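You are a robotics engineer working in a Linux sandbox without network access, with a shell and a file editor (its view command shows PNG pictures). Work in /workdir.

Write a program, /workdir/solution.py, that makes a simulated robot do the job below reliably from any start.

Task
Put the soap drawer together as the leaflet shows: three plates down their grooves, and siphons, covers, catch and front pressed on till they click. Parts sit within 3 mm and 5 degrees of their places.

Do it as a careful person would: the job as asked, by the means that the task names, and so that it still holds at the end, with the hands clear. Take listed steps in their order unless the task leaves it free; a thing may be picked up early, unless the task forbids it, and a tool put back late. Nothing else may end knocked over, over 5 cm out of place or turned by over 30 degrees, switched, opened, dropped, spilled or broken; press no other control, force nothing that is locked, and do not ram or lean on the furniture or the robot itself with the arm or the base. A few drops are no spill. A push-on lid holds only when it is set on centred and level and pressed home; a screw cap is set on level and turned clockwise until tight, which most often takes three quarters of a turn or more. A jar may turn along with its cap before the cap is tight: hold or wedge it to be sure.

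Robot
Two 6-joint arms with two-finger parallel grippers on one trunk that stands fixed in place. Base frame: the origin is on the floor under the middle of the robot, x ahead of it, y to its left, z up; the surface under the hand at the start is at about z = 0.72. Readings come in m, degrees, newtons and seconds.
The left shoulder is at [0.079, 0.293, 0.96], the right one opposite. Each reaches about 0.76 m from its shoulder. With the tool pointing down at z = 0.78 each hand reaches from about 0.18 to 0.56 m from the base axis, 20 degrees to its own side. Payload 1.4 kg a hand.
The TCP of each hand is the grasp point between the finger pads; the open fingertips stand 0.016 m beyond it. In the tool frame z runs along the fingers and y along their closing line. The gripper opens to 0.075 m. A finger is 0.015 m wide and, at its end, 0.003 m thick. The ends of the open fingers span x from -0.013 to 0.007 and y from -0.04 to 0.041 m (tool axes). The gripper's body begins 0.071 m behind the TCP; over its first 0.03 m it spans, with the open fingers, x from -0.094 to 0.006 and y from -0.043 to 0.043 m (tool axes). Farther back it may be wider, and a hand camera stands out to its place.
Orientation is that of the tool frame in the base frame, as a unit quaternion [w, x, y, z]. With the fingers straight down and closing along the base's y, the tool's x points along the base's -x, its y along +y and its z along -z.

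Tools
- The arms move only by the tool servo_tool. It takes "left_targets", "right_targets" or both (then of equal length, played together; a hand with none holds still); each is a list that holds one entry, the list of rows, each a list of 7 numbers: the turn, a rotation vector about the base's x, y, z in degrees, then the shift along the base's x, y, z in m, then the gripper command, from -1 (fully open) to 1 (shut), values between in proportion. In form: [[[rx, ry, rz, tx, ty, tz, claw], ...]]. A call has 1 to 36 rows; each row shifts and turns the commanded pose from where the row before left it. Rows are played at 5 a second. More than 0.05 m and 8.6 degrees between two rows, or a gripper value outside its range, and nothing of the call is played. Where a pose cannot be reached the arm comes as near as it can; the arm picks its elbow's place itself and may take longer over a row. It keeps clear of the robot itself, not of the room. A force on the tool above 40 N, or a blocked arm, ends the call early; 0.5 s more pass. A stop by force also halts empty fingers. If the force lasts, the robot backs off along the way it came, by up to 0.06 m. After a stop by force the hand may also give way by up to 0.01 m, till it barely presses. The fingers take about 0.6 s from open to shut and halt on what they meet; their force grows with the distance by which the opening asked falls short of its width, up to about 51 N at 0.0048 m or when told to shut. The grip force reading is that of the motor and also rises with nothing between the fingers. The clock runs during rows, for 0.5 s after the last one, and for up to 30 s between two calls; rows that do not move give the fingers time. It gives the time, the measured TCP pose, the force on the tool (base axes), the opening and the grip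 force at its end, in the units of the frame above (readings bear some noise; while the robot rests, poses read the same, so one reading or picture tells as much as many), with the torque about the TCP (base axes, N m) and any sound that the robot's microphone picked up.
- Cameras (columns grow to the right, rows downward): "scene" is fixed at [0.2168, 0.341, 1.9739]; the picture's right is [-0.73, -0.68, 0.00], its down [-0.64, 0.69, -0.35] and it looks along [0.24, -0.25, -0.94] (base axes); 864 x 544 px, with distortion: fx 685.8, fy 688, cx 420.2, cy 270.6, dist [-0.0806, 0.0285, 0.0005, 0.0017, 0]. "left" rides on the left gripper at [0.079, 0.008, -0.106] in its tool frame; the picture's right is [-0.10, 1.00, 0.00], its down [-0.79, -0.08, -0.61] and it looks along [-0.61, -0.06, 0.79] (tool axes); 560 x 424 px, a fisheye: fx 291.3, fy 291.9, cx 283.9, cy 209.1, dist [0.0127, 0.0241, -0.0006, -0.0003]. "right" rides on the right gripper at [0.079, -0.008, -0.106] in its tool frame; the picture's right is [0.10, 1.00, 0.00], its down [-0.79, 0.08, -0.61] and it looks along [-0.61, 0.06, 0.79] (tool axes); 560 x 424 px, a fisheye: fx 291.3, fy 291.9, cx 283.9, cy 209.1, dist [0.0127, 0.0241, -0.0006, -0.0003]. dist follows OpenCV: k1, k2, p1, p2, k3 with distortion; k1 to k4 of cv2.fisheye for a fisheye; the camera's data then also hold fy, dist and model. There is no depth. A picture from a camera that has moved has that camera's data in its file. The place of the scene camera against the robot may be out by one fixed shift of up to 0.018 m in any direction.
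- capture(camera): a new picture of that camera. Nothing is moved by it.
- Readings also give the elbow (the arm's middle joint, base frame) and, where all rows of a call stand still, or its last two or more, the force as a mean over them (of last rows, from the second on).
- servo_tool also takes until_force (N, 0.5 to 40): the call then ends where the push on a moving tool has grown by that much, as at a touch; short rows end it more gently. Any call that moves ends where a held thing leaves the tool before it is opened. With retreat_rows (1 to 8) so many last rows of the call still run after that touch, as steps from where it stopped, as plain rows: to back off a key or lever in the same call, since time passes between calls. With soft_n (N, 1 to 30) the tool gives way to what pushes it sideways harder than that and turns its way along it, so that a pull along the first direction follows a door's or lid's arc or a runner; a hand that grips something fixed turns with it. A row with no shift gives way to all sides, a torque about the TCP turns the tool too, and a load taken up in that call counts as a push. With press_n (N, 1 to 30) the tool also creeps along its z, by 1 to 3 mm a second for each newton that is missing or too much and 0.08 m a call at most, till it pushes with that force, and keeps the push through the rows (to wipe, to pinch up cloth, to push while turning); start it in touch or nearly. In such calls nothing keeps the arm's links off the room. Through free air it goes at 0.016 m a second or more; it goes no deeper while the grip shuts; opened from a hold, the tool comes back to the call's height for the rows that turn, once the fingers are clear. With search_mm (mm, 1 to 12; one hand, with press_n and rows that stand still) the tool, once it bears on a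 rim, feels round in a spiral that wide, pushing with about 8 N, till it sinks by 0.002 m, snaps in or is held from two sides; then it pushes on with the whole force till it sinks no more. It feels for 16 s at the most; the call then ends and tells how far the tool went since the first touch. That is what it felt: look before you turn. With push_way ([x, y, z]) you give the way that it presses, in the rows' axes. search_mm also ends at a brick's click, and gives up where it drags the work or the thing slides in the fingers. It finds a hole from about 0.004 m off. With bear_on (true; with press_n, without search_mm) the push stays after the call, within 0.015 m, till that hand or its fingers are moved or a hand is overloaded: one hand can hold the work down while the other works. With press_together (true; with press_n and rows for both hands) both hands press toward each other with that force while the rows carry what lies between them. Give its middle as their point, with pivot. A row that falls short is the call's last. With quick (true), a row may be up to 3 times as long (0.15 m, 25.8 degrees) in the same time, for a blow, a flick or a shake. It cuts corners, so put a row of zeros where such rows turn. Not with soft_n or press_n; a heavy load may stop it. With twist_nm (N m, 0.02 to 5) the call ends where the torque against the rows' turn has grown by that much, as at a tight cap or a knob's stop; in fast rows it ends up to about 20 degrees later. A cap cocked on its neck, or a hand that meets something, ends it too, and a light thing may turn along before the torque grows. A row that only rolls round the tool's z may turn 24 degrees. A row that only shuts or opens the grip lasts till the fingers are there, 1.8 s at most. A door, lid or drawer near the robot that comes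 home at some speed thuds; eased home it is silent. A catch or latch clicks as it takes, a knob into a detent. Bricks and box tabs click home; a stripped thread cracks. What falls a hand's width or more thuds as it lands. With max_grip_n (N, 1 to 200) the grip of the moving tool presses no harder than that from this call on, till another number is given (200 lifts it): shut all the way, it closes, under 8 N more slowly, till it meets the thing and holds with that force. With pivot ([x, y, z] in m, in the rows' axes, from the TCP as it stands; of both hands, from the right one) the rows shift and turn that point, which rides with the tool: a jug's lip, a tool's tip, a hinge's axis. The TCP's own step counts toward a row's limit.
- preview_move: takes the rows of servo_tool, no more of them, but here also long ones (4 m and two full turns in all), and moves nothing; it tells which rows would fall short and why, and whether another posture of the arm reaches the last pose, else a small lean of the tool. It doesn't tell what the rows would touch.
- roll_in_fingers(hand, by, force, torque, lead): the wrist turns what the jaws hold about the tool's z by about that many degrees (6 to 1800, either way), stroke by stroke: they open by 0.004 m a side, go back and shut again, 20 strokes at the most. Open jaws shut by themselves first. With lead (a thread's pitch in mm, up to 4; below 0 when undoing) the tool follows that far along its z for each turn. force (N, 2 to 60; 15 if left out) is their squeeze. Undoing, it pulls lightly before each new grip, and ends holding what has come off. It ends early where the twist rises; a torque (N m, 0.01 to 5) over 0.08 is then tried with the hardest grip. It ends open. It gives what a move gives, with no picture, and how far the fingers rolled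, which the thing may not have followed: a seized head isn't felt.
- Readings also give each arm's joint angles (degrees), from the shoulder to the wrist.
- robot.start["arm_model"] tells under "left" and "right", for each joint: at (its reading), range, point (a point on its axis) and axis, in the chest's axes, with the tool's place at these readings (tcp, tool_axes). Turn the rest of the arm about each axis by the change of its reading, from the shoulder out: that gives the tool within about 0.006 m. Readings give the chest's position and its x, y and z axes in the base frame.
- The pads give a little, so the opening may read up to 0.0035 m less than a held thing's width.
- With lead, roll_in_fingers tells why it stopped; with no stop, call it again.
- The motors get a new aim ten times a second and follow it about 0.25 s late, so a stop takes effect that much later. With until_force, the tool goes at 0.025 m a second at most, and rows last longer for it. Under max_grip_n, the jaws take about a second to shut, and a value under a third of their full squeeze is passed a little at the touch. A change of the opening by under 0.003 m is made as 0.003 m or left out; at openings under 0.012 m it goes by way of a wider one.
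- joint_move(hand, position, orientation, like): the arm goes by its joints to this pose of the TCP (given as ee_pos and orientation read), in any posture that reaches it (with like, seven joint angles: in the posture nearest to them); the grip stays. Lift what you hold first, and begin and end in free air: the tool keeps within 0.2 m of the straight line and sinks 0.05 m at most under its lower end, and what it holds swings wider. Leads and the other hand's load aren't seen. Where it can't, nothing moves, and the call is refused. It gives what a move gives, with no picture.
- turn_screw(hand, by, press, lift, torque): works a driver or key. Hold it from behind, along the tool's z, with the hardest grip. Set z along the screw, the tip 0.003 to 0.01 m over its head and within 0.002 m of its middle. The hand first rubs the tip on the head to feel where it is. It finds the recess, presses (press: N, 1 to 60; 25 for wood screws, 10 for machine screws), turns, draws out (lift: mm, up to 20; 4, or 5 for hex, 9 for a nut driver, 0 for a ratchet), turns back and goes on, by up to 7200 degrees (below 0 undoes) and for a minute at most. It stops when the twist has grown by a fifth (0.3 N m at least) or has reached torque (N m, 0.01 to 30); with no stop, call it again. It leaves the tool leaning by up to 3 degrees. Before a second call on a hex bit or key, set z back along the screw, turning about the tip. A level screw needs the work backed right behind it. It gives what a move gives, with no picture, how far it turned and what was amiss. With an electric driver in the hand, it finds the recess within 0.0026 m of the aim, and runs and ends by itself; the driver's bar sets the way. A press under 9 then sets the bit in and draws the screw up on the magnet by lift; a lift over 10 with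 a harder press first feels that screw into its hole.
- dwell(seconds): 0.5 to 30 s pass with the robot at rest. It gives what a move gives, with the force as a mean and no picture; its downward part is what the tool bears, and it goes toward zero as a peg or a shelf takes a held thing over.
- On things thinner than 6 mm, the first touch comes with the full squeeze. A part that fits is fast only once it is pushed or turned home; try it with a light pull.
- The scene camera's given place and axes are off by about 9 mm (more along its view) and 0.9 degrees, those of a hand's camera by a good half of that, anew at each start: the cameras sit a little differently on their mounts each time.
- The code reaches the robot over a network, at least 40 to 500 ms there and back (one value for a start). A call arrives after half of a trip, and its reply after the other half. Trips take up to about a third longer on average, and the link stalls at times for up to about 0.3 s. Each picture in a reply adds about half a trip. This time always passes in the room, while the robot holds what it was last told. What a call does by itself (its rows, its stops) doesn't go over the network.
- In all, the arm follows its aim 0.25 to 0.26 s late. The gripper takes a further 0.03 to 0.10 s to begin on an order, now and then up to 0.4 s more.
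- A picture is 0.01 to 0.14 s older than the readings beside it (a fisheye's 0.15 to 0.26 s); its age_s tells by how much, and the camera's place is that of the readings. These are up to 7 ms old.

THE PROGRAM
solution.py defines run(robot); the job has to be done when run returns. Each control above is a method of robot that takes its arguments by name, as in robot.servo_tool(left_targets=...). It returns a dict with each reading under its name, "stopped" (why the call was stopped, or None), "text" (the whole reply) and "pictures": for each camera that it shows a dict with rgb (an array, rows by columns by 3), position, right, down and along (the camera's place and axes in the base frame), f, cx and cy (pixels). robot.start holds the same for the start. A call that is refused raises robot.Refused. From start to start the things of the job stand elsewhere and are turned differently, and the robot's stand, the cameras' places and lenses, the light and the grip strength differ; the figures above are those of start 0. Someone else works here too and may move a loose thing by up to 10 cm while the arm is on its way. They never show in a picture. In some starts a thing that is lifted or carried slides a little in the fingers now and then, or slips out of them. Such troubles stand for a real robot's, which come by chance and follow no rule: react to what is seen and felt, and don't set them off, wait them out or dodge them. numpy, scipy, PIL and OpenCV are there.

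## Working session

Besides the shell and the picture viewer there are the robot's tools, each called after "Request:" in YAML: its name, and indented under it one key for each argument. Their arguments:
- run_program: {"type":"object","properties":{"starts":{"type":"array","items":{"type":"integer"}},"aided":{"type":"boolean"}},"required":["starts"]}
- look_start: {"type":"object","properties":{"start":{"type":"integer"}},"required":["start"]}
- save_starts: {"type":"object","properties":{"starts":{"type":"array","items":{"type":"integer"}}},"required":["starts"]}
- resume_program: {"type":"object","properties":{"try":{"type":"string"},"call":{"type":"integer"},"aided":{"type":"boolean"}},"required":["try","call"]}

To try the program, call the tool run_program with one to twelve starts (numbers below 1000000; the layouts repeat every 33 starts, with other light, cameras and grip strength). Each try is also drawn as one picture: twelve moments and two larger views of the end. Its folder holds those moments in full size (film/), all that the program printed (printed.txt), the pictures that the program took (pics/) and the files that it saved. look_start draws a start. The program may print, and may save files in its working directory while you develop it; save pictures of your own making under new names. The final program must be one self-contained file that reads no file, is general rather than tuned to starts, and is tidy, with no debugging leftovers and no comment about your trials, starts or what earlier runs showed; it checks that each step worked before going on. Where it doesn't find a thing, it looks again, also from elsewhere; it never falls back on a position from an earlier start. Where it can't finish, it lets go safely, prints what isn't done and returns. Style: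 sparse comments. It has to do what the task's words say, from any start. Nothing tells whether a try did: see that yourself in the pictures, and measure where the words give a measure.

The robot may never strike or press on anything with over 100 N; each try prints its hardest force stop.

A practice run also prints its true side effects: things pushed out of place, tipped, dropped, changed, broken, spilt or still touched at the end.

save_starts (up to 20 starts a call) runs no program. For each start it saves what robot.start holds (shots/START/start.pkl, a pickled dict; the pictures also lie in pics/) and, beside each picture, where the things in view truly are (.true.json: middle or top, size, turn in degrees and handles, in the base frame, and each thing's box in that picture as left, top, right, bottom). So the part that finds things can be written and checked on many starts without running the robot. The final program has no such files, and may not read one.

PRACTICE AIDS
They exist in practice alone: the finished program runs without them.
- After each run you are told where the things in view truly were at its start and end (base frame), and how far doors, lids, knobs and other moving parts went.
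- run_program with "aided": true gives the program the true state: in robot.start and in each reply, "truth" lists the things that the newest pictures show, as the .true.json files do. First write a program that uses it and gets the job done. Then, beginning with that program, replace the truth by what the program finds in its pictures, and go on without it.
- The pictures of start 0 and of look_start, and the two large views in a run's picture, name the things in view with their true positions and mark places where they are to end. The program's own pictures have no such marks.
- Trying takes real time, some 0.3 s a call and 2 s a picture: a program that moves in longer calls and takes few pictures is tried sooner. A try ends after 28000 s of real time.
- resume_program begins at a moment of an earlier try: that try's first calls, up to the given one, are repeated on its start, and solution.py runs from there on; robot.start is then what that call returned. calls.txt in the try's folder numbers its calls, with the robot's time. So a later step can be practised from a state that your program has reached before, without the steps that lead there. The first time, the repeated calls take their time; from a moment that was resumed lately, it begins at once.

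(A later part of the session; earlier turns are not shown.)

Request:
run_program:
  starts: [331,333,340,341,342,343,345,346,347,348]

```text
start 331: the program ran to its end; ended at 1110 s after 653 calls; force stops 0; side effects: none; picture: runs/028_start331/film.png
truly, at the start (base frame, m): blue liquid gate middle [0.507, -0.2, 0.76], turned -90.0 degrees; grey divider middle [0.507, -0.312, 0.76], turned -90.0 degrees; orange lint comb middle [0.565, -0.255, 0.76], turned -90.0 degrees; blue siphon cap middle [0.64, 0.092, 0.74], turned -45.0 degrees; pink well cover middle [0.477, 0.085, 0.74], turned -90.0 degrees; blue siphon cap middle [0.552, 0.328, 0.732], turned -116.0 degrees; yellow well cover middle [0.477, 0.173, 0.74], turned -90.0 degrees; red stop catch middle [0.46, 0.252, 0.735], turned 148.0 degrees; teal drawer front middle [0.444, -0.255, 0.762], turned -90.0 degrees; white soap drawer middle [0.541, -0.05, 0.753], turned -90.0 degrees; green work board middle [0.58, -0.05, 0.731], turned -90.0 degrees
truly, at the end (base frame, m): blue liquid gate middle [0.501, -0.023, 0.763], turned -90.0 degrees; grey divider middle [0.553, -0.024, 0.763], turned -90.0 degrees; orange lint comb middle [0.605, -0.023, 0.763], turned -90.0 degrees; blue siphon cap middle [0.601, -0.088, 0.763], turned -39.0 degrees; pink well cover middle [0.488, -0.088, 0.783], turned -90.0 degrees; blue siphon cap middle [0.508, -0.088, 0.763], turned 41.0 degrees; yellow well cover middle [0.581, -0.088, 0.783], turned -90.0 degrees; red stop catch middle [0.641, -0.024, 0.78], turned -91.0 degrees; teal drawer front middle [0.425, -0.05, 0.762], turned -90.0 degrees; yellow t-shirt middle [0.566, -0.532, 0.752], its own corners (two of the hem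, then the upper outer ends) [[0.57, -0.611, 0.721], [0.562, -0.539, 0.721], [0.664, -0.483, 0.721], [0.489, -0.587, 0.721]], the middle of its top edge [0.588, -0.448, 0.725], 20% lying open
The soap drawer is put together.

start 333: the program ran to its end; ended at 1098 s after 659 calls; force stops 0; side effects: none; picture: runs/028_start333/film.png
truly, at the start (base frame, m): blue liquid gate middle [0.507, -0.1, 0.76], turned -90.0 degrees; grey divider middle [0.507, -0.212, 0.76], turned -90.0 degrees; orange lint comb middle [0.565, -0.155, 0.76], turned -90.0 degrees; blue siphon cap middle [0.57, 0.19, 0.756], turned -90.0 degrees; pink well cover middle [0.477, 0.185, 0.74], turned -90.0 degrees; blue siphon cap middle [0.393, 0.23, 0.734], turned -127.0 degrees; yellow well cover middle [0.477, 0.273, 0.74], turned -90.0 degrees; red stop catch middle [0.47, 0.342, 0.743], turned -90.0 degrees; teal drawer front middle [0.444, -0.155, 0.762], turned -90.0 degrees; yellow t-shirt middle [0.566, -0.432, 0.752], its own corners (two of the hem, then the upper outer ends) [[0.57, -0.511, 0.721], [0.562, -0.439, 0.721], [0.664, -0.383, 0.721], [0.489, -0.487, 0.721]], the middle of its top edge [0.588, -0.348, 0.725], 20% lying open
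truly, at the end (base frame, m): blue liquid gate middle [0.498, 0.075, 0.763], turned -90.0 degrees; grey divider middle [0.55, 0.075, 0.763], turned -90.0 degrees; orange lint comb middle [0.602, 0.076, 0.763], turned -90.0 degrees; blue siphon cap middle [0.599, 0.011, 0.763], turned 144.0 degrees; pink well cover middle [0.486, 0.01, 0.783], turned -90.0 degrees; blue siphon cap middle [0.506, 0.01, 0.763], turned -169.0 degrees; yellow well cover middle [0.579, 0.011, 0.783], turned -89.0 degrees; red stop catch middle [0.638, 0.075, 0.78], turned -89.0 degrees; teal drawer front middle [0.422, 0.047, 0.762], turned -90.0 degrees; yellow t-shirt middle [0.566, -0.432, 0.752], its own corners (two of the hem, then the upper outer ends) [[0.57, -0.511, 0.721], [0.562, -0.439, 0.721], [0.664, -0.383, 0.721], [0.489, -0.487, 0.721]], the middle of its top edge [0.588, -0.348, 0.725], 20% lying open
The soap drawer is put together.

start 340: the program ran to its end; ended at 1212 s after 782 calls; force stops 0; side effects: none; picture: runs/028_start340/film.png
truly, at the start (base frame, m): blue liquid gate middle [0.507, -0.1, 0.76], turned -90.0 degrees; grey divider middle [0.507, -0.212, 0.76], turned -90.0 degrees; orange lint comb middle [0.565, -0.155, 0.76], turned -90.0 degrees; blue siphon cap middle [0.628, 0.262, 0.74], turned 83.0 degrees; pink well cover middle [0.477, 0.185, 0.74], turned -90.0 degrees; blue siphon cap middle [0.384, 0.364, 0.734], turned 46.0 degrees; yellow well cover middle [0.477, 0.273, 0.74], turned -90.0 degrees; red stop catch middle [0.47, 0.342, 0.743], turned -90.0 degrees; teal drawer front middle [0.42, -0.172, 0.737], turned -99.0 degrees; white soap drawer middle [0.542, 0.05, 0.753], turned -90.0 degrees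; green work board middle [0.58, 0.05, 0.731], turned -90.0 degrees
truly, at the end (base frame, m): blue liquid gate middle [0.501, 0.077, 0.763], turned -90.0 degrees; grey divider middle [0.553, 0.076, 0.763], turned -90.0 degrees; orange lint comb middle [0.605, 0.076, 0.763], turned -90.0 degrees; blue siphon cap middle [0.601, 0.011, 0.763], turned -5.0 degrees; pink well cover middle [0.488, 0.012, 0.783], turned -90.0 degrees; blue siphon cap middle [0.508, 0.012, 0.763], turned 170.0 degrees; yellow well cover middle [0.581, 0.011, 0.783], turned -90.0 degrees; red stop catch middle [0.641, 0.075, 0.78], turned -90.0 degrees; teal drawer front middle [0.425, 0.049, 0.762], turned -90.0 degrees; yellow t-shirt middle [0.566, -0.432, 0.752], its own corners (two of the hem, then the upper outer ends) [[0.57, -0.511, 0.721], [0.562, -0.439, 0.721], [0.664, -0.383, 0.721], [0.489, -0.487, 0.721]], the middle of its top edge [0.588, -0.348, 0.725], 20% lying open
The soap drawer is put together.

start 341: the program ran to its end; ended at 1198 s after 733 calls; force stops 0; side effects: none; picture: runs/028_start341/film.png
truly, at the start (base frame, m): blue liquid gate middle [0.507, -0.05, 0.76], turned -90.0 degrees; grey divider middle [0.507, -0.162, 0.76], turned -90.0 degrees; orange lint comb middle [0.565, -0.105, 0.76], turned -90.0 degrees; blue siphon cap middle [0.619, -0.052, 0.74], turned 170.0 degrees; pink well cover middle [0.477, 0.235, 0.74], turned -90.0 degrees; blue siphon cap middle [0.518, 0.461, 0.734], turned 175.0 degrees; yellow well cover middle [0.477, 0.323, 0.74], turned -90.0 degrees; red stop catch middle [0.485, 0.409, 0.735], turned 76.0 degrees; teal drawer front middle [0.463, -0.076, 0.739], turned 91.0 degrees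; white soap drawer middle [0.542, 0.1, 0.753], turned -90.0 degrees; green work board middle [0.58, 0.1, 0.731], turned -90.0 degrees; yellow t-shirt middle [0.566, -0.382, 0.752], its own corners (two of the hem, then the upper outer ends) [[0.57, -0.461, 0.721], [0.562, -0.389, 0.721], [0.664, -0.333, 0.721], [0.489, -0.437, 0.721]], the middle of its top edge [0.588, -0.298, 0.725], 20% lying open
truly, at the end (base frame, m): blue liquid gate middle [0.5, 0.127, 0.763], turned -90.0 degrees; grey divider middle [0.552, 0.126, 0.763], turned -90.0 degrees; orange lint comb middle [0.604, 0.126, 0.763], turned -90.0 degrees; blue siphon cap middle [0.601, 0.062, 0.763], turned -23.0 degrees; pink well cover middle [0.488, 0.062, 0.783], turned -90.0 degrees; blue siphon cap middle [0.508, 0.062, 0.763], turned -37.0 degrees; yellow well cover middle [0.581, 0.062, 0.783], turned -90.0 degrees; red stop catch middle [0.64, 0.126, 0.78], turned -90.0 degrees; teal drawer front middle [0.424, 0.098, 0.762], turned -89.0 degrees; yellow t-shirt middle [0.566, -0.382, 0.752], its own corners (two of the hem, then the upper outer ends) [[0.57, -0.461, 0.721], [0.562, -0.389, 0.721], [0.664, -0.333, 0.721], [0.489, -0.437, 0.721]], the middle of its top edge [0.588, -0.298, 0.725], 20% lying open
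The soap drawer is put together.

start 342: the program ran to its end; ended at 1427 s after 736 calls; force stops 0; side effects: none; picture: runs/028_start342/film.png
truly, at the start (base frame, m): blue liquid gate middle [0.507, -0.1, 0.76], turned -90.0 degrees; grey divider middle [0.507, -0.212, 0.76], turned -90.0 degrees; orange lint comb middle [0.565, -0.155, 0.76], turned -90.0 degrees; blue siphon cap middle [0.66, -0.069, 0.74], turned -164.0 degrees; pink well cover middle [0.477, 0.185, 0.74], turned -90.0 degrees; blue siphon cap middle [0.533, 0.409, 0.732], turned 110.0 degrees; yellow well cover middle [0.477, 0.273, 0.74], turned -90.0 degrees; red stop catch middle [0.451, 0.357, 0.735], turned -148.0 degrees; teal drawer front middle [0.423, -0.144, 0.739], turned -123.0 degrees; yellow t-shirt middle [0.566, -0.432, 0.752], its own corners (two of the hem, then the upper outer ends) [[0.57, -0.511, 0.721], [0.562, -0.439, 0.721], [0.664, -0.383, 0.721], [0.489, -0.487, 0.721]], the middle of its top edge [0.589, -0.348, 0.725], 20% lying open
truly, at the end (base frame, m): blue liquid gate middle [0.502, 0.078, 0.763], turned -90.0 degrees; grey divider middle [0.554, 0.078, 0.763], turned -90.0 degrees; orange lint comb middle [0.607, 0.078, 0.763], turned -90.0 degrees; blue siphon cap middle [0.603, 0.013, 0.763], turned -111.0 degrees; pink well cover middle [0.49, 0.013, 0.783], turned -90.0 degrees; blue siphon cap middle [0.51, 0.013, 0.763], turned 26.0 degrees; yellow well cover middle [0.583, 0.013, 0.783], turned -90.0 degrees; red stop catch middle [0.643, 0.077, 0.78], turned -90.0 degrees; teal drawer front middle [0.427, 0.05, 0.762], turned -90.0 degrees; yellow t-shirt middle [0.566, -0.432, 0.752], its own corners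 (two of the hem, then the upper outer ends) [[0.57, -0.511, 0.721], [0.562, -0.439, 0.721], [0.664, -0.383, 0.721], [0.489, -0.487, 0.721]], the middle of its top edge [0.589, -0.348, 0.725], 20% lying open
The soap drawer is put together.

start 343: the program ran to its end; ended at 1051 s after 654 calls; force stops 0; side effects: none; picture: runs/028_start343/film.png
truly, at the start (base frame, m): blue liquid gate middle [0.557, -0.2, 0.76], turned -90.0 degrees; grey divider middle [0.557, -0.312, 0.76], turned -90.0 degrees; orange lint comb middle [0.615, -0.255, 0.76], turned -90.0 degrees; blue siphon cap middle [0.705, 0.079, 0.74], turned -165.0 degrees; pink well cover middle [0.527, 0.085, 0.74], turned -90.0 degrees; blue siphon cap middle [0.514, 0.32, 0.732], turned 130.0 degrees; yellow well cover middle [0.527, 0.173, 0.74], turned -90.0 degrees; red stop catch middle [0.52, 0.242, 0.743], turned -90.0 degrees; teal drawer front middle [0.494, -0.255, 0.762], turned -90.0 degrees; white soap drawer middle [0.591, -0.05, 0.753], turned -90.0 degrees; green work board middle [0.63, -0.05, 0.731], turned -90.0 degrees
truly, at the end (base frame, m): blue liquid gate middle [0.551, -0.024, 0.763], turned -90.0 degrees; grey divider middle [0.603, -0.024, 0.763], turned -90.0 degrees; orange lint comb middle [0.655, -0.024, 0.763], turned -90.0 degrees; blue siphon cap middle [0.558, -0.088, 0.763], turned -170.0 degrees; pink well cover middle [0.538, -0.088, 0.783], turned -90.0 degrees; blue siphon cap middle [0.651, -0.088, 0.763], turned 42.0 degrees; yellow well cover middle [0.631, -0.088, 0.783], turned -90.0 degrees; red stop catch middle [0.691, -0.024, 0.78], turned -88.0 degrees; teal drawer front middle [0.475, -0.051, 0.762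], turned -90.0 degrees; yellow t-shirt middle [0.616, -0.532, 0.752], its own corners (two of the hem, then the upper outer ends) [[0.62, -0.611, 0.721], [0.612, -0.539, 0.721], [0.714, -0.483, 0.721], [0.539, -0.587, 0.721]], the middle of its top edge [0.638, -0.448, 0.725], 20% lying open
The soap drawer is put together.

start 345: the program ran to its end; ended at 1317 s after 851 calls; force stops 0; side effects: none; picture: runs/028_start345/film.png
truly, at the start (base frame, m): blue liquid gate middle [0.507, -0.1, 0.76], turned -90.0 degrees; grey divider middle [0.507, -0.212, 0.76], turned -90.0 degrees; orange lint comb middle [0.565, -0.155, 0.76], turned -90.0 degrees; blue siphon cap middle [0.623, 0.204, 0.74], turned 123.0 degrees; pink well cover middle [0.477, 0.185, 0.74], turned -90.0 degrees; blue siphon cap middle [0.597, 0.36, 0.74], turned 177.0 degrees; yellow well cover middle [0.477, 0.273, 0.74], turned -90.0 degrees; red stop catch middle [0.452, 0.351, 0.735], turned -157.0 degrees; teal drawer front middle [0.432, -0.141, 0.739], turned -77.0 degrees; yellow t-shirt middle [0.566, -0.432, 0.752], its own corners (two of the hem, then the upper outer ends) [[0.57, -0.511, 0.721], [0.562, -0.439, 0.721], [0.664, -0.383, 0.721], [0.489, -0.487, 0.721]], the middle of its top edge [0.588, -0.348, 0.725], 20% lying open
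truly, at the end (base frame, m): blue liquid gate middle [0.501, 0.074, 0.763], turned -90.0 degrees; grey divider middle [0.553, 0.073, 0.763], turned -90.0 degrees; orange lint comb middle [0.605, 0.074, 0.763], turned -90.0 degrees; blue siphon cap middle [0.601, 0.009, 0.763], turned -168.0 degrees; pink well cover middle [0.488, 0.009, 0.783], turned -90.0 degrees; blue siphon cap middle [0.508, 0.009, 0.763], turned 37.0 degrees; yellow well cover middle [0.581, 0.009, 0.783], turned -90.0 degrees; red stop catch middle [0.641, 0.073, 0.78], turned -89.0 degrees; teal drawer front middle [0.425, 0.046, 0.762], turned -90.0 degrees; yellow t-shirt middle [0.566, -0.432, 0.752], its own corners (two of the hem, then the upper outer ends) [[0.57, -0.511, 0.721], [0.562, -0.439, 0.721], [0.664, -0.383, 0.721], [0.489, -0.487, 0.721]], the middle of its top edge [0.588, -0.348, 0.725], 20% lying open
The soap drawer is put together.

start 346: the program ran to its end; ended at 1185 s after 710 calls; force stops 0; side effects: none; picture: runs/028_start346/film.png
truly, at the start (base frame, m): blue liquid gate middle [0.507, -0.05, 0.76], turned -90.0 degrees; grey divider middle [0.507, -0.162, 0.76], turned -90.0 degrees; orange lint comb middle [0.565, -0.105, 0.76], turned -90.0 degrees; blue siphon cap middle [0.645, 0.266, 0.74], turned -27.0 degrees; pink well cover middle [0.477, 0.235, 0.74], turned -90.0 degrees; blue siphon cap middle [0.383, 0.407, 0.734], turned 75.0 degrees; yellow well cover middle [0.477, 0.323, 0.74], turned -90.0 degrees; red stop catch middle [0.47, 0.392, 0.743], turned -90.0 degrees; teal drawer front middle [0.444, -0.105, 0.762], turned -90.0 degrees; white soap drawer middle [0.542, 0.1, 0.753], turned -90.0 degrees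; green work board middle [0.58, 0.1, 0.731], turned -90.0 degrees; yellow t-shirt middle [0.566, -0.382, 0.752], its own corners (two of the hem, then the upper outer ends) [[0.57, -0.461, 0.721], [0.562, -0.389, 0.721], [0.664, -0.333, 0.721], [0.489, -0.437, 0.721]], the middle of its top edge [0.588, -0.298, 0.725], 20% lying open
truly, at the end (base frame, m): blue liquid gate middle [0.501, 0.128, 0.763], turned -89.0 degrees; grey divider middle [0.553, 0.129, 0.763], turned -89.0 degrees; orange lint comb middle [0.605, 0.13, 0.763], turned -89.0 degrees; blue siphon cap middle [0.603, 0.065, 0.763], turned -41.0 degrees; pink well cover middle [0.49, 0.063, 0.783], turned -89.0 degrees; blue siphon cap middle [0.51, 0.064, 0.763], turned -29.0 degrees; yellow well cover middle [0.583, 0.065, 0.783], turned -89.0 degrees; red stop catch middle [0.641, 0.13, 0.78], turned -90.0 degrees; teal drawer front middle [0.425, 0.099, 0.762], turned -89.0 degrees; yellow t-shirt middle [0.566, -0.382, 0.752], its own corners (two of the hem, then the upper outer ends) [[0.57, -0.461, 0.721], [0.562, -0.389, 0.721], [0.664, -0.333, 0.721], [0.489, -0.437, 0.721]], the middle of its top edge [0.588, -0.298, 0.725], 20% lying open
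The soap drawer is put together.

start 347: the program ran to its end; ended at 879 s after 606 calls; force stops 0; side effects: none; picture: runs/028_start347/film.png
truly, at the start (base frame, m): blue liquid gate middle [0.507, -0.05, 0.76], turned -90.0 degrees; grey divider middle [0.507, -0.162, 0.76], turned -90.0 degrees; orange lint comb middle [0.565, -0.105, 0.76], turned -90.0 degrees; blue siphon cap middle [0.57, 0.24, 0.756], turned -90.0 degrees; pink well cover middle [0.477, 0.235, 0.74], turned -90.0 degrees; blue siphon cap middle [0.354, 0.366, 0.732], turned 16.0 degrees; yellow well cover middle [0.477, 0.323, 0.74], turned -90.0 degrees; red stop catch middle [0.47, 0.392, 0.743], turned -90.0 degrees; teal drawer front middle [0.444, -0.105, 0.762], turned -90.0 degrees; white soap drawer middle [0.542, 0.1, 0.753], turned -90.0 degrees; green work board middle [0.58, 0.1, 0.731], turned -90.0 degrees; yellow t-shirt middle [0.566, -0.382, 0.752], its own corners (two of the hem, then the upper outer ends) [[0.57, -0.461, 0.721], [0.562, -0.389, 0.721], [0.664, -0.333, 0.721], [0.489, -0.437, 0.721]], the middle of its top edge [0.588, -0.298, 0.725], 20% lying open
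truly, at the end (base frame, m): blue liquid gate middle [0.499, 0.126, 0.763], turned -89.0 degrees; grey divider middle [0.55, 0.126, 0.763], turned -89.0 degrees; orange lint comb middle [0.603, 0.127, 0.763], turned -89.0 degrees; blue siphon cap middle [0.6, 0.063, 0.763], turned 141.0 degrees; pink well cover middle [0.487, 0.061, 0.783], turned -89.0 degrees; blue siphon cap middle [0.507, 0.061, 0.763], turned -127.0 degrees; yellow well cover middle [0.58, 0.062, 0.783], turned -89.0 degrees; red stop catch middle [0.638, 0.127, 0.78], turned -88.0 degrees; teal drawer front middle [0.423, 0.096, 0.762], turned -89.0 degrees; yellow t-shirt middle [0.566, -0.382, 0.752], its own corners (two of the hem, then the upper outer ends) [[0.57, -0.461, 0.721], [0.562, -0.389, 0.721], [0.664, -0.333, 0.721], [0.489, -0.437, 0.721]], the middle of its top edge [0.588, -0.298, 0.725], 20% lying open
The soap drawer is put together.

start 348: the program ran to its end; ended at 952 s after 652 calls; force stops 0; side effects: none; picture: runs/028_start348/film.png
truly, at the start (base frame, m): blue liquid gate middle [0.507, -0.1, 0.76], turned -90.0 degrees; grey divider middle [0.507, -0.212, 0.76], turned -90.0 degrees; orange lint comb middle [0.565, -0.155, 0.76], turned -90.0 degrees; blue siphon cap middle [0.636, 0.239, 0.74], turned -103.0 degrees; pink well cover middle [0.477, 0.185, 0.74], turned -90.0 degrees; blue siphon cap middle [0.503, 0.42, 0.734], turned -107.0 degrees; yellow well cover middle [0.477, 0.273, 0.74], turned -90.0 degrees; red stop catch middle [0.47, 0.342, 0.743], turned -90.0 degrees; teal drawer front middle [0.444, -0.155, 0.762], turned -90.0 degrees; yellow t-shirt middle [0.566, -0.432, 0.752], its own corners (two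 of the hem, then the upper outer ends) [[0.57, -0.511, 0.721], [0.562, -0.439, 0.721], [0.664, -0.383, 0.721], [0.489, -0.487, 0.721]], the middle of its top edge [0.588, -0.348, 0.725], 20% lying open
truly, at the end (base frame, m): blue liquid gate middle [0.279, -0.033, 0.755], turned -6.0 degrees; grey divider middle [0.285, 0.019, 0.755], turned -6.0 degrees; orange lint comb middle [0.291, 0.071, 0.755], turned -6.0 degrees; blue siphon cap middle [0.354, 0.06, 0.755], turned 85.0 degrees; pink well cover middle [0.477, 0.185, 0.74], turned -90.0 degrees; blue siphon cap middle [0.344, -0.032, 0.755], turned -87.0 degrees; yellow well cover middle [0.507, 0.105, 0.74], turned -35.0 degrees; red stop catch middle [0.47, 0.342, 0.743], turned -90.0 degrees; teal drawer front middle [0.444, -0.155, 0.762], turned -90.0 degrees; yellow t-shirt middle [0.566, -0.432, 0.752], its own corners (two of the hem, then the upper outer ends) [[0.57, -0.511, 0.721], [0.562, -0.439, 0.721], [0.664, -0.383, 0.721], [0.489, -0.487, 0.721]], the middle of its top edge [0.588, -0.348, 0.725], 20% lying open
Stopped: the yellow cover has moved.
Not done: yellow cover, pink cover, red catch, teal front
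```

```bash
cd /workdir && grep -E "TROUBLE|stopped" runs/028_*/log.txt | sed 's/runs.028_start//; s/.log.txt//' | cut -c1-140; grep -n "DONE front siphon" runs/028_start348/log.txt; awk '/DONE front siphon/{f=1} f' runs/028_start348/log.txt | grep -v -E "set_opening|> rest" | head -60 | cut -c1-230
```

```text
343:[60|123] servo_tool ['stopped in row 12 (right hand): the held thing left the tool; the commanded pose is now the measured one']
343:[60|123] TROUBLE the right arm was stopped on its way
345:[392|922] servo_tool ['stopped in row 16 (right hand): the held thing left the tool; the commanded pose is now the measured one']
345:[392|922] TROUBLE the right arm was stopped on its way
348:[459|1053] TROUBLE the right hand has no hold on the yellow cover
348:[486|1107] TROUBLE the right hand has no hold on the yellow cover
348:[530|1240] TROUBLE the left hand has no hold on the yellow cover
348:[556|1310] TROUBLE the left hand has no hold on the yellow cover
348:[577|1370] TROUBLE the left hand has no hold on the yellow cover
348:[602|1446] TROUBLE the left hand has no hold on the yellow cover
348:[617|1492] TROUBLE the yellow cover is not where it should be
348:[638|1549] TROUBLE the yellow cover has moved
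348:[650|1584] TROUBLE the yellow cover is not where it should be
311:[405|923] assemble DONE front siphon clicked True t=574
[405|923] assemble DONE front siphon clicked True t=574
[405|923] > find
[405|923] > inspect yellow cover
[409|937] look left moved [-0.   0.  -0.2] [0.  0.1 0.1] boar:0.93/112 cove:0.06/256 cove:0.67/224 catc:0.96/104 ['yellow cover'] 0.3s
[412|942] look left moved [-0.7  0.2  1. ] [0.  0.2 0. ] boar:0.97/77 cove:0.05/323 cove:0.90/130 catc:0.94/143 ['yellow cover'] 0.3s
[412|951] offset [ 282.7 -188.2  -21.4] [-119.6 -132.1   -2.1] drawer [310.2   1.6 719.5] [-0.1 -0.1 83.5]
[412|951] plan left w55 at[33.5  0.  -3.4] z[0.09, -0.0, -1.0] xz-0.09 room31 | right w26 at[-8.5  0.  29.1] z[0.01, 0.91, -0.41] xz0.91 room22 | right w26 at[-8.5  0.  29.1] z[0.07, 0.6, -0.79] xz-0.61 room61
[412|951] > pick yellow cover
[416|963] contest yellow cover 0.75 [  -0.     1.2 -179.    -0.4   -0.1    0.6]
[416|963] contest yellow cover 0.75 [ 0.6 -0.   0.1 -0.4 -0.1  0.6]
[416|963] look left moved [ 0.3 -0.6  0.3] [-0.2 -0.2 -0.1] boar:0.93/76 cove:0.75/279 cove:0.98/317 catc:0.97/135  0.4s
[419|967] look left moved [-0.3 -0.1 -0.7] [0.1 0.1 0. ] boar:0.86/76 cove:0.75/279 cove:0.97/315 catc:0.94/151  0.3s
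[422|971] look left moved [-0.   0.6  0.5] [0.  0.1 0.1] boar:0.85/47 cove:0.78/280 cove:0.98/207 catc:0.97/162  0.2s
[425|975] look left moved [0.7 0.9 0.1] [ 0.  -0.1  0.1] boar:0.91/47 cove:0.78/281 cove:0.98/197 catc:0.93/162  0.3s
[429|983] look left moved [-0.4 -0.6 -1. ] [-0.  -0.1 -0. ] boar:0.85/75 cove:0.76/258 cove:0.92/280 catc:0.98/151  0.3s
[429|983] plan right w26 at[-8.5  0.  29.1] z[0.01, 0.91, -0.42] xz0.83 room23 | right w26 at[-8.5  0.  29.1] z[0.07, 0.6, -0.79] xz-0.61 room61
[429|983] > hand_over yellow cover
[432|997] contest yellow cover 0.70 [ 24.    0.1 177.4  -0.3  -0.    0.3]
[432|997] contest yellow cover 0.70 [ 0.1 -0.2 -0.1 -0.3 -0.   0.3]
[432|997] look left moved [0.5 0.2 0.2] [-0.  -0.4  0.3] draw:0.83/23 cove:0.72/225 fron:0.49/176  0.4s
[437|1010] contest yellow cover 0.76 [ -24.9    0.1 -177.3    0.1    0.    -0.1]
[437|1010] contest yellow cover 0.72 [ 0.1  0.   0.   0.1  0.  -0.1]
[437|1011] look right moved [ 0.7 -1.3 -0.2] [-0.4  0.1 -0.5] boar:0.83/103 draw:0.96/494 comb:0.69/101 divi:0.58/108 gate:0.89/107 siph:0.94/129 siph:0.86/117 cove:0.75/216 fron:0.97/73  1.1s
[437|1011] look left moved [ 0.8  1.5 -0.1] [-0.1  0.2 -0.1] draw:0.91/23 cove:0.68/225 fron:0.47/177  1.1s
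[441|1017] contest yellow cover 0.76 [ -24.9    0.1 -177.3    0.1    0.    -0.1]
[441|1017] contest yellow cover 0.71 [ 0.   0.   0.   0.1  0.  -0.1]
[441|1017] look right moved [0.2 0.3 0. ] [-0.1  0.1  0. ] boar:0.80/105 draw:0.95/491 comb:0.69/100 divi:0.60/108 gate:0.91/107 siph:0.89/130 siph:0.86/117 cove:0.75/215 fron:0.96/69  1.1s
[441|1017] look left moved [-0.   0.2  0. ] [-0. -0.  0.] draw:0.91/23 cove:0.68/225 fron:0.49/177  1.1s
[445|1025] contest yellow cover 0.70 [ -24.6    0.4 -177.4    0.1   -0.    -0.1]
[445|1025] contest yellow cover 0.66 [ 0. -0.  0. -0.  0.  0.]
[445|1025] look right moved [ 0.4 -1.  -1. ] [-0.2  0.1 -0.2] boar:0.81/100 draw:0.95/487 comb:0.66/99 divi:0.55/107 gate:0.90/105 siph:0.91/127 siph:0.90/111 cove:0.63/206 fron:0.79/48  1.1s
[445|1025] look left moved [ 2.   1.8 -0.1] [0.  0.1 0.2] draw:0.83/23 cove:0.70/224 fron:0.54/185  1.1s
[449|1032] contest yellow cover 0.70 [ 24.6  -0.5 177.4   0.   -0.   -0.1]
[449|1033] contest yellow cover 0.66 [ 0. -0. -0. -0. -0.  0.]
[449|1033] look right moved [ 0.3 -0.2  0.6] [-0.  -0.1 -0.1] boar:0.71/110 draw:0.94/479 comb:0.67/97 divi:0.57/107 gate:0.92/104 siph:0.89/127 siph:0.88/110 cove:0.63/207 fron:0.99/70  1.1s
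[449|1033] look left moved [ 0.4  0.5 -0.2] [-0.1  0.   0.2] draw:0.91/23 cove:0.68/224 fron:0.56/186  1.1s
[453|1040] contest yellow cover 0.72 [ -24.5    0.6 -177.4    0.1    0.    -0.1]
[453|1041] contest yellow cover 0.68 [ 0.  0.  0.  0.  0. -0.]
[453|1041] look right moved [ 0.3 -0.4 -0.1] [-0.2 -0.  -0.1] boar:0.75/110 draw:0.94/481 comb:0.60/96 divi:0.54/106 gate:0.86/104 siph:0.87/127 siph:0.87/111 cove:0.64/208 fron:0.97/34  1.1s
[453|1041] look left moved [ 0.1  0.2 -0. ] [-0.  -0.   0.2] draw:0.91/23 cove:0.70/224 fron:0.55/187  1.1s
[457|1048] contest yellow cover 0.70 [ 24.1  -0.4 177.4   0.   -0.   -0.1]
[457|1048] contest yellow cover 0.65 [-0. -0. -0. -0. -0.  0.]
[457|1048] look right moved [-0.  -0.4 -1. ] [ 0.   0.1 -0. ] boar:0.82/110 draw:0.95/480 comb:0.65/96 divi:0.55/106 gate:0.88/104 siph:0.91/127 siph:0.89/111 cove:0.65/206 fron:0.88/34  1.1s
[457|1048] look left moved [0.1 0.2 0. ] [0.  0.1 0.1] draw:0.87/23 cove:0.66/225 fron:0.53/189  1.1s
[459|1053] TROUBLE the right hand has no hold on the yellow cover
[459|1053] > recover
[460|1055] > find
[460|1057] plan right w26 at[-7.2  0.  30. ] z[0.15, 0.95, -0.28] xz0.71 room20 | right w26 at[-7.2  0.  30. ] z[0.06, 0.5, -0.87] xz-0.50 room69
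[460|1057] > hand_over yellow cover
[463|1063] look left moved [-1.8 -1.2  1.2] [ 0.1 -0.3 -0.6] draw:0.94/166 cove:0.79/223 fron:0.81/262  0.4s
[468|1072] look right moved [-0.8  0.3 -0.8] [ 0.1  0.1 -0.2] boar:0.78/117 draw:0.96/688 comb:0.63/103 divi:0.51/109 gate:0.85/46 siph:0.94/128 siph:0.89/111 cove:0.71/217 cove:0.66/290 fron:0.94/286  0.9s
[468|1072] look left moved [ 0.1 -0.3 -0.4] [-0.   0.1  0. ] draw:0.93/166 cove:0.82/222 fron:0.78/261  0.9s
[472|1080] look right moved [ 0.2 -0.9  0.8] [-0.  -0.2 -0.2] boar:0.73/98 draw:0.96/560 comb:0.61/103 divi:0.66/56 siph:0.91/126 siph:0.89/104 cove:0.72/199 cove:0.66/258 fron:0.91/305  0.9s
[472|1080] look left moved [ 1.   1.3 -0.1] [-0.   0.   0.2] draw:0.93/168 cove:0.80/222 fron:0.79/263  0.9s
[476|1088] look right moved [ 0.2 -0.3  0. ] [ 0.1  0.1 -0. ] boar:0.79/100 draw:0.97/555 comb:0.60/100 divi:0.64/56 siph:0.94/126 siph:0.90/107 cove:0.73/194 cove:0.68/268 fron:0.90/310  1.0s
[476|1088] look left moved [ 0.6  1.  -0.2] [-0.   0.   0.1] draw:0.95/171 cove:0.82/222 fron:0.83/265  1.0s
[480|1095] look right moved [ 0.5 -0.8 -0.1] [-0.1 -0.  -0.1] boar:0.75/99 draw:0.97/559 comb:0.58/100 divi:0.66/56 siph:0.93/125 siph:0.89/105 cove:0.74/194 cove:0.64/256 fron:0.93/323  0.9s
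[480|1095] look left moved [ 0.4  0.5 -0. ] [-0.  0.  0.] draw:0.93/176 cove:0.82/222 fron:0.80/269  0.9s
[484|1102] look right moved [ 0.3 -0.4  0.4] [ 0.  -0.  -0.1] boar:0.70/99 draw:0.97/549 comb:0.60/100 divi:0.65/52 siph:0.91/126 siph:0.90/105 cove:0.74/193 cove:0.72/259 fron:0.85/316  0.7s
[484|1102] look left moved [ 0.5  0.4 -0.1] [-0.1  0.1  0.1] draw:0.92/180 cove:0.86/221 fron:0.79/268  0.7s
```

```bash
cd /workdir/tools && cat insp.py && OMP_NUM_THREADS=1 python3 insp.py 028_start348:409,412:yellow 2>&1 | tail -40 | cut -c1-200
```

```text
"""insp.py run:call1,call2:partword ... re-run the search of an inspection, print candidates"""
from dev import *
def views_of(r,calls):
    VV=[]
    for n in calls:
        job,arms,V=from_look(f'/workdir/runs/{r}/ov/{n:04d}.pkl');job.bench.settle(arms,V)
        for v in V: v.attach(None);v.robot=[b.frozen() for b in v.robot]
        VV+=V
    return job,VV
G=Bench.search.__globals__;_m=G['match'];C=[]
def m(groups,*a):
    r=_m(groups,*a);f=sys._getframe(1).f_locals
    if 'trial' in f: t=f['trial'];C.append((r.share,r.due,*np.sum([q.score(t.T) for q in f['patches']],0),t.T,t.middle))
    return r
G['match']=m
if __name__=='__main__':
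  ims=[]
  for a in sys.argv[1:]:
    r,calls,w=a.split(':');job,V=views_of(r,list(map(int,calls.split(','))));B=job.bench;C.clear()
    p=[t for t in B.things() if w in t.name][0]
    guesses=[T for T in (p.T,job.seat(p),*B.rack_places(p)) if gap(T,p.T)[0]<.02]
    f=B.search(p,p.kind.rests,p.middle,V,guesses)
    for s,d,sc,mo,T,mid in C[:1]+sorted(C[1:],key=lambda c:-c[0])[:3]: print('  ',(mid*1e3).round(1),T[:3,2].round(2),T[:3,0].round(2),f'share {s:.2f}/{d} {sc:.0f}/{mo:.0f}')
    print(a,f and (round(f[0]),fmt(f.T)))
    if f: p.local=f.T
    for v in V:
        im=np.pad(overlay(v,[p],scale=3),((300,300),(300,300),(0,0)));c=((v.project(p.middle)+.5)*3).astype(int)+300;ims.append(im[c[1]-300:c[1]+300,c[0]-300:c[0]+300])
        print('   hsv',cv2.cvtColor(sample(v.rgb,v.project(apply(p.T,np.array([[0,0,.055],[0,0,.038]]))))[None],cv2.COLOR_RGB2HSV).round(2).tolist()[0][0])
  small(ims,4,None)
   [478.5 277.1 739.9] [ 0. -0.  1.] [ 1.   -0.01 -0.  ] share 0.05/578 -871/898
   [570.7 303.1 728.1] [-0.04 -0.   -1.  ] [-1.    0.01  0.04] share 0.52/652 378/439
   [563.4 304.  727.6] [-0.18 -0.06 -0.98] [ 0.98  0.05 -0.18] share 0.35/611 269/381
   [561.1 292.9 746.1] [-0.04 -0.6  -0.8 ] [-0.96  0.24 -0.14] share 0.30/385 133/270
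028_start348:409,412:yellow (613, '[571.2 303.1 740.6] [  -1.2 -177.8    0.3]')
   hsv [131.16000366210938, 0.28999999165534973, 53.11000061035156]
   hsv [126.41999816894531, 0.23000000417232513, 56.47999954223633]
```

```bash
cd /workdir && awk '/\[484\|/{f=1} f' runs/028_start348/log.txt | grep -v -E "> rest|look |contest" | head -70 | cut -c1-210
```

```text
[485|1105] set_opening right 0.0 -> 0.0
[486|1107] set_opening right 34.0 -> 34.0
[486|1107] TROUBLE the right hand has no hold on the yellow cover
[486|1107] > recover
[487|1109] > find
[487|1110] plan right w55 at[-37.    0.    8.7] z[0.31, 0.73, -0.62] xz0.53 room29 | left w5 at[-1.5  1.  27.9] z[0.2, -0.63, -0.75] xz-0.36 room46 | left w5 at[-1.5  1.  27.9] z[0.13, -0.02, -0.99] xz-0.13 roo
[487|1110] > hand_over yellow cover
[492|1129] set_opening right 71.0 -> 70.9
[501|1154] set_opening right 0.0 -> 53.5
[502|1155] set_opening left 69.8 -> 69.6
[506|1164] plan left w5 at[-1.5  1.  27.9] z[0.15, -0.6, -0.78] xz-0.04 room52 | left w5 at[-1.5  1.  27.9] z[0.13, -0.02, -0.99] xz-0.13 room45
[506|1164] > hand_over yellow cover
[511|1193] set_opening left 21.0 -> 20.8
[529|1239] set_opening left 0.0 -> 0.0
[530|1240] set_opening left 13.0 -> 12.9
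[530|1240] TROUBLE the left hand has no hold on the yellow cover
[530|1240] > recover
[532|1245] > find
[532|1245] plan left w5 at[-1.5  1.  27.9] z[-0.06, -0.76, -0.65] xz-0.21 room36 | left w5 at[-1.5  1.  27.9] z[0.13, -0.02, -0.99] xz-0.13 room45
[532|1245] > hand_over yellow cover
[537|1262] set_opening left 21.0 -> 21.1
[555|1308] set_opening left 0.0 -> 0.0
[556|1310] set_opening left 13.0 -> 12.9
[556|1310] TROUBLE the left hand has no hold on the yellow cover
[556|1310] > recover
[558|1314] > find
[558|1315] plan left w5 at[-1.5  1.5 31.4] z[0.35, -0.61, -0.71] xz-0.22 room53 | left w5 at[-1.5  1.5 31.4] z[0.13, -0.01, -0.99] xz-0.13 room44
[558|1315] > hand_over yellow cover
[563|1332] set_opening left 21.0 -> 21.1
[576|1368] set_opening left 0.0 -> 0.0
[577|1370] set_opening left 13.0 -> 12.9
[577|1370] TROUBLE the left hand has no hold on the yellow cover
[577|1370] > recover
[579|1374] > find
[579|1374] plan left w5 at[-1.5  4.4 30.6] z[0.14, -0.89, -0.42] xz-0.57 room28 | left w5 at[-1.5  4.4 30.6] z[0.38, -0.04, -0.92] xz-0.38 room60
[579|1374] > hand_over yellow cover
[584|1391] set_opening left 21.0 -> 21.1
[601|1444] set_opening left 0.0 -> 0.0
[602|1446] set_opening left 13.0 -> 12.9
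[602|1446] TROUBLE the left hand has no hold on the yellow cover
[602|1446] > recover
[604|1450] > find
[604|1450] plan left w26 at[ 3.4  0.  26.3] z[0.26, -0.8, -0.54] xz0.54 room32 | left w26 at[ 3.4  0.  26.3] z[-0.07, -0.6, -0.79] xz0.61 room8
[604|1450] > hand_over yellow cover
[609|1469] set_opening left 42.0 -> 41.9
[617|1492] TROUBLE the yellow cover is not where it should be
[617|1492] > recover
[618|1495] > find
[618|1496] plan left w26 at[-4.6  0.  27.4] z[0.08, -0.86, -0.51] xz0.56 room25 | left w26 at[-4.6  0.  27.4] z[0.05, 0.38, -0.92] xz0.38 room12
[618|1496] > hand_over yellow cover
[622|1511] set_opening left 42.0 -> 41.9
[638|1549] TROUBLE the yellow cover has moved
[638|1550] > put_down yellow cover
[647|1580] set_opening right 61.5 -> 61.7
[650|1584] TROUBLE the yellow cover is not where it should be
[650|1584] > recover
```

View /workdir/tmp/a.png

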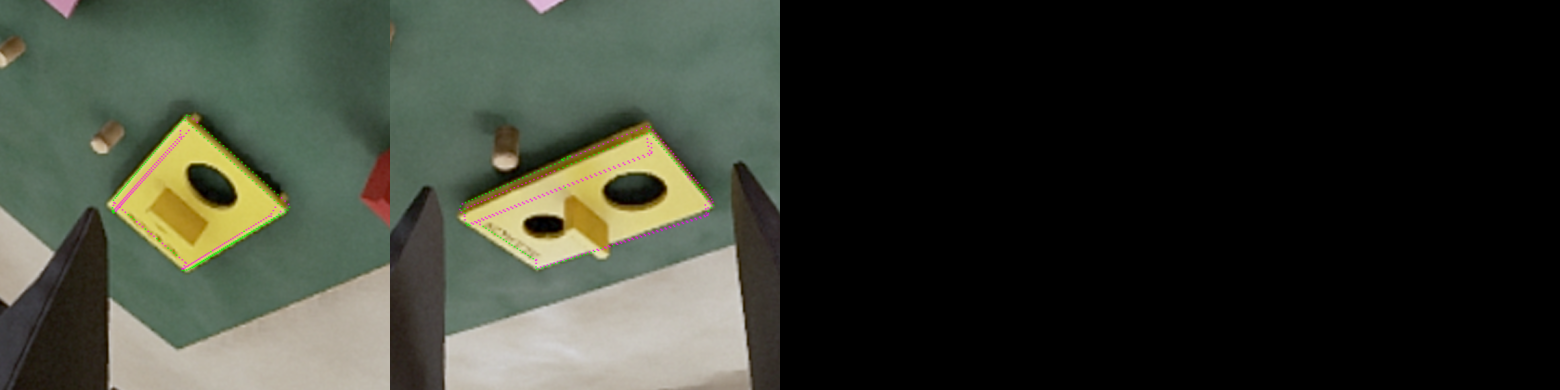

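```bash
cd /workdir && for f in runs/027_*/log.txt; do grep -A3 -E "> inspect (yellow|pink)" $f | grep -E "inspect|look|offset" | cut -c1-70 | awk -v f=$f '/inspect/{printf "\n%s %s ",f,$4} /look/{split($1,a,"|");printf "%s ",substr(a[1],2)} /offset/{printf "%s",$0}'; done | sed 's/runs.//; s/.log.txt//' | cut -c1-150; cat tools/locs.py; cat tools/synth.py
```

```text
027_start303 yellow 732 
027_start303 yellow 795 
027_start303 pink 878 
027_start303 pink 946 
027_start304 yellow 682 
027_start304 yellow 752 
027_start304 pink 836 
027_start304 pink 902 
027_start305 yellow 619 
027_start305 yellow 685 
027_start305 pink 840 
027_start305 pink 910 
027_start306 yellow 771 
027_start306 yellow 838 
027_start306 pink 929 
027_start306 pink 999 
"""locs.py runglob [partword]: re-run the locate calls of runs; compare with where the part was then picked"""
from insp import *
import re
LEANS_=LEANS
for f in sorted(glob.glob(f'/workdir/runs/{sys.argv[1]}/log.txt')):
    r=f.split('/')[-2];L=open(f).read().split('\n');looks=[];cache={};out=[]
    for i,l in enumerate(L):
        mm=re.search(r'^\[(\d+)\S* look',l)
        if mm: looks.append(int(mm[1]))
        mm=re.search(r'locate ([a-z ]+?) (\[|False)',l)
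        if not mm or mm[1]=='drawer' and looks[-1]>40 or (sys.argv[2:] and looks[-1]>40 and not re.search(sys.argv[2],mm[1])): continue
        calls=tuple(sorted(set(looks[-2:])))
        if calls not in cache: cache={calls:views_of(r,calls)}
        job,V=cache[calls];B=job.bench;p=[t for t in [B.drawer]+B.parts if t.name==mm[1]][0]
        if p is B.drawer: B.locate(p,V);continue
        p.local=None;C.clear();t=time.time();ok=B.locate(p,V)
        c=ok and [c for c in C if c[4] is p.local or np.allclose(c[4],p.T)][0]
        if calls[0]<40: out.append(f'{p.name[:4]} {c[0]:.2f} {c[2]/c[3]:.2f}' if ok else p.name[:4]+' NONE')
        else: print('  ',r[-3:],calls,p.name[:6],ok and f'{(p.middle*1e3).round()} {c[0]:.2f}/{c[1]} {c[2]:.0f}/{c[3]:.0f}',f'{time.time()-t:.0f}s',flush=True)
    print(r[-5:],' | '.join(out),flush=True)
"""offline test of finding and planning for a part that has fallen: drawn pictures, perfect robot. synth.py first last [over]"""
from dry import *
RGB=dict(red=(225,85,80),orange=(240,145,55),yellow=(240,220,85),teal=(45,150,125),blue=(70,115,195),pink=(235,170,205),green=(72,108,82),white=(225,225,225),grey=(125,128,138),wood=(205,165,110))
def cast(b,eye,rays):
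    T,S=b.T,b.shape;o=(eye-T[:3,3])@T[:3,:3];r=(rays@T[:3,:3]).astype(np.float32);out=np.full(len(r),np.inf);N=np.zeros((len(r),3))
    for piece,P in zip(S.pieces,np.split(S.planes,S.first[1:])):
        m=(piece.min(0)+piece.max(0))/2;rad=np.linalg.norm(piece-m,axis=1).max();way=m-o
        k=np.flatnonzero(np.maximum(r@way.astype(np.float32),0)**2>(way@way-rad**2))
        if not len(k): continue
        rate=P[:,:3]@r[k].T+1e-12;t=-(P[:,:3]@o+P[:,3])[:,None]/rate
        e=np.where(rate<0,t,0);f=e.argmax(0);e=e.max(0);ok=(e<np.where(rate>0,t,1e9).min(0))&(e<out[k])&(e>0)
        for h in S.holes: c=h.mean(0);ok&=np.linalg.norm((o+r[k]*e[:,None]-c)[:,:2],axis=1)>np.linalg.norm(h[0]-c)
        out[k[ok]]=e[ok];N[k[ok]]=P[f[ok],:3]
    return out,N@T[:3,:3].T
_rays={}
def render(pic,T,bodies,rng):
    key=pic['cx']
    if key not in _rays:
        v=View(pic);v.local=np.eye(4);_rays[key]=v.rays(np.mgrid[:v.size[0],:v.size[1]].T.reshape(-1,2))
    rays=_rays[key]@T[:3,:3].T;eye=T[:3,3]
    depth=np.where(rays[:,2]<-.05,(TABLE-eye[2])/np.minimum(rays[:,2],-.05),9);img=np.tile(np.float32([200,190,170]),(len(rays),1))
    for b in bodies:
        t,n=cast(b,eye,rays);k=t<depth;depth[k]=t[k]
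        img[k]=np.outer(.62+.33*np.clip(n[k,2],-.5,1)+.08*n[k,0]+.05*n[k,1],RGB.get(b.colour,(55,55,52)))
    img=cv2.GaussianBlur(img.reshape(pic['rgb'].shape),(0,0),.9)+rng.normal(0,2,pic['rgb'].shape)
    return dict(pic,rgb=np.uint8(np.clip(img,0,255)),position=T[:3,3],right=T[:3,0],down=T[:3,1],along=T[:3,2])
def fall(S,T,obst,rng):
    q=rng.uniform(S.low,S.high,(20000,3));com=q[S.distance(q)<0].mean(0);pts=np.vstack([S.points[:S.solid:len(S.points)//350+1],S.corners[::len(S.corners)//80+1]])
    cor=np.vstack([apply(b.T,b.shape.corners) for b in obst])
    def depth(Ts):
        P=apply(Ts,pts);flat=P.reshape(-1,3);d=flat[:,2]-TABLE
        for b in obst:
            L=apply(inv(b.T),flat);k=((L>b.shape.low)&(L<b.shape.high)).all(1)
            if k.any(): d[k]=np.minimum(d[k],b.shape.distance(L[k]))
        d=d.reshape(len(Ts),-1).min(1);c=cor[np.linalg.norm(cor-apply(Ts[0],S.middle),axis=1)<S.radius+.005]
        if len(c): d=np.minimum(d,S.distance(apply(inv(Ts),c).reshape(-1,3)).reshape(len(Ts),-1).min(1))
        return d
    idle=0
    for it in range(900):
        s=.0012*rng.choice([1,.4,.15]);c=apply(T,com);w=rng.normal(0,s/S.radius*1.2,(24,3));v=rng.normal(0,s*.6,(24,3))-[0,0,s*.3]
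        w[0]=0;v[0]=[0,0,-.0015];R=exp_rot(w);Ts=pose(R,c+v-R@c)@T
        e=v[:,2]+.03*np.hypot(v[:,0],v[:,1])+9*(depth(Ts)<-.0002);k=e.argmin()
        if e[k]<0: T=Ts[k];idle=0
        else: idle+=1
        if idle>40: break
    return T
def scenario(seed,over):
    rng=np.random.default_rng(seed);job,rb=layout(seed%33,seed//33);B=job.bench;del B.look,B.search
    k=seed%9;part=job.parts[k]
    for a in job.arms: job.rest(a)
    B.drawer.local=job.workplace=job.planner.workplaces()[0]
    for p in job.parts[:k]: p.parent,p.local,p.clicked=B.drawer,p.seat,p.snaps
    for p in B.things(): p.cov=doubt(.3,.5)
    for a in job.arms: a.error_cov=a.error_cov*.02
    f=f'/workdir/tmp/fall_{seed}_{over}.pkl'
    if os.path.exists(f): T=pickle.load(open(f,'rb'))
    else:
        end=(B.drawer.T@part.seat)[:3,3];s=rng.uniform(.7,1) if over else rng.uniform(0,.8)
        m=part.middle*(1-s)+end*s+rng.normal(0,.02,3);m[2]=.80+part.shape.radius;R=Rotation.random(1,rng).as_matrix()[0]
        T=fall(part.shape,pose(R,m-R@part.shape.middle),[b for b in B.things()+B.fixtures+[B.slab] if b is not part],rng);pickle.dump(T,open(f,'wb'))
    part.local=T;world=[b.frozen() for b in [B.board,*B.things(),*B.fixtures]]+[Body('s',Shape([box(-160,160,-330,330,-8,0)],100),'wood',B.board.T)]
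    for b,o in zip(world,[B.board,*B.things()]): b.shape=o.shape
    part.local,part.astray=shifted(T,EZ*.2),True
    cams={a.name:a.camera.copy() for a in job.arms};rb.pics=0
    def capture(camera):
        a=job.arms[camera=='right'];rb.pics+=1
        robot=[b for x in job.arms for b in x.hand(Frame(x.read),x.width)[:3]]
        return dict(pictures={camera:render(rb.start['pictures'][camera],a.read@cams[camera],world+robot,rng)},text='',stopped=None)
    rb.capture=capture
    return job,rb,part,T
def error(part,T):
    d=np.linalg.norm(part.middle-apply(T,part.shape.middle))*1e3
    return d,(np.degrees(np.arccos(np.clip(part.T[:3,2]@T[:3,2],-1,1))) if part.shape is SIPHON else min(gap(part.T,T@S)[1] for S in [np.eye(4)]+[pose(rot(EZ,180))]*(part.kind.shape is PLATE)))
if __name__=='__main__':
    over=int(sys.argv[1]);seeds=range(*map(int,sys.argv[2].split('-'))) if '-' in sys.argv[2] else map(int,sys.argv[2:])
    for seed in seeds:
        t=time.time();job,rb,part,T=scenario(seed,over);B=job.bench;m=apply(T,part.shape.middle)
        lean=min(np.degrees(np.arccos(np.clip(R[2]@T[2,:3],-1,1))) if part.shape is not SIPHON else abs(np.degrees(np.arccos(R[2,2])-np.arccos(T[2,2]))) for R in part.kind.rests)
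        out=f'{seed} {part.name[:9]:9} in drawer {(apply(inv(B.drawer.T),m)*1e3).round().astype(int).tolist()} lean {lean:.0f}:'
        try:
            job.find([part])
            if part.local is None: out+=' NOT FOUND'
            else:
                out+=' found %.0f/%.0f'%error(part,T);job.inspect(part);d,a=error(part,T);out+=' insp %.1f/%.0f'%(d,a)+' WRONG'*int(d>2.5 or a>8)
        except Trouble as e: out+=' TROUBLE '+str(e)
        part.parent,part.local=None,T;steps=job.planner.plan(part)
        print(out,'plan',' '.join(map(gtxt,steps)) or 'NONE',f'| {rb.pics} pics {time.time()-t:.0f}s',flush=True)
```

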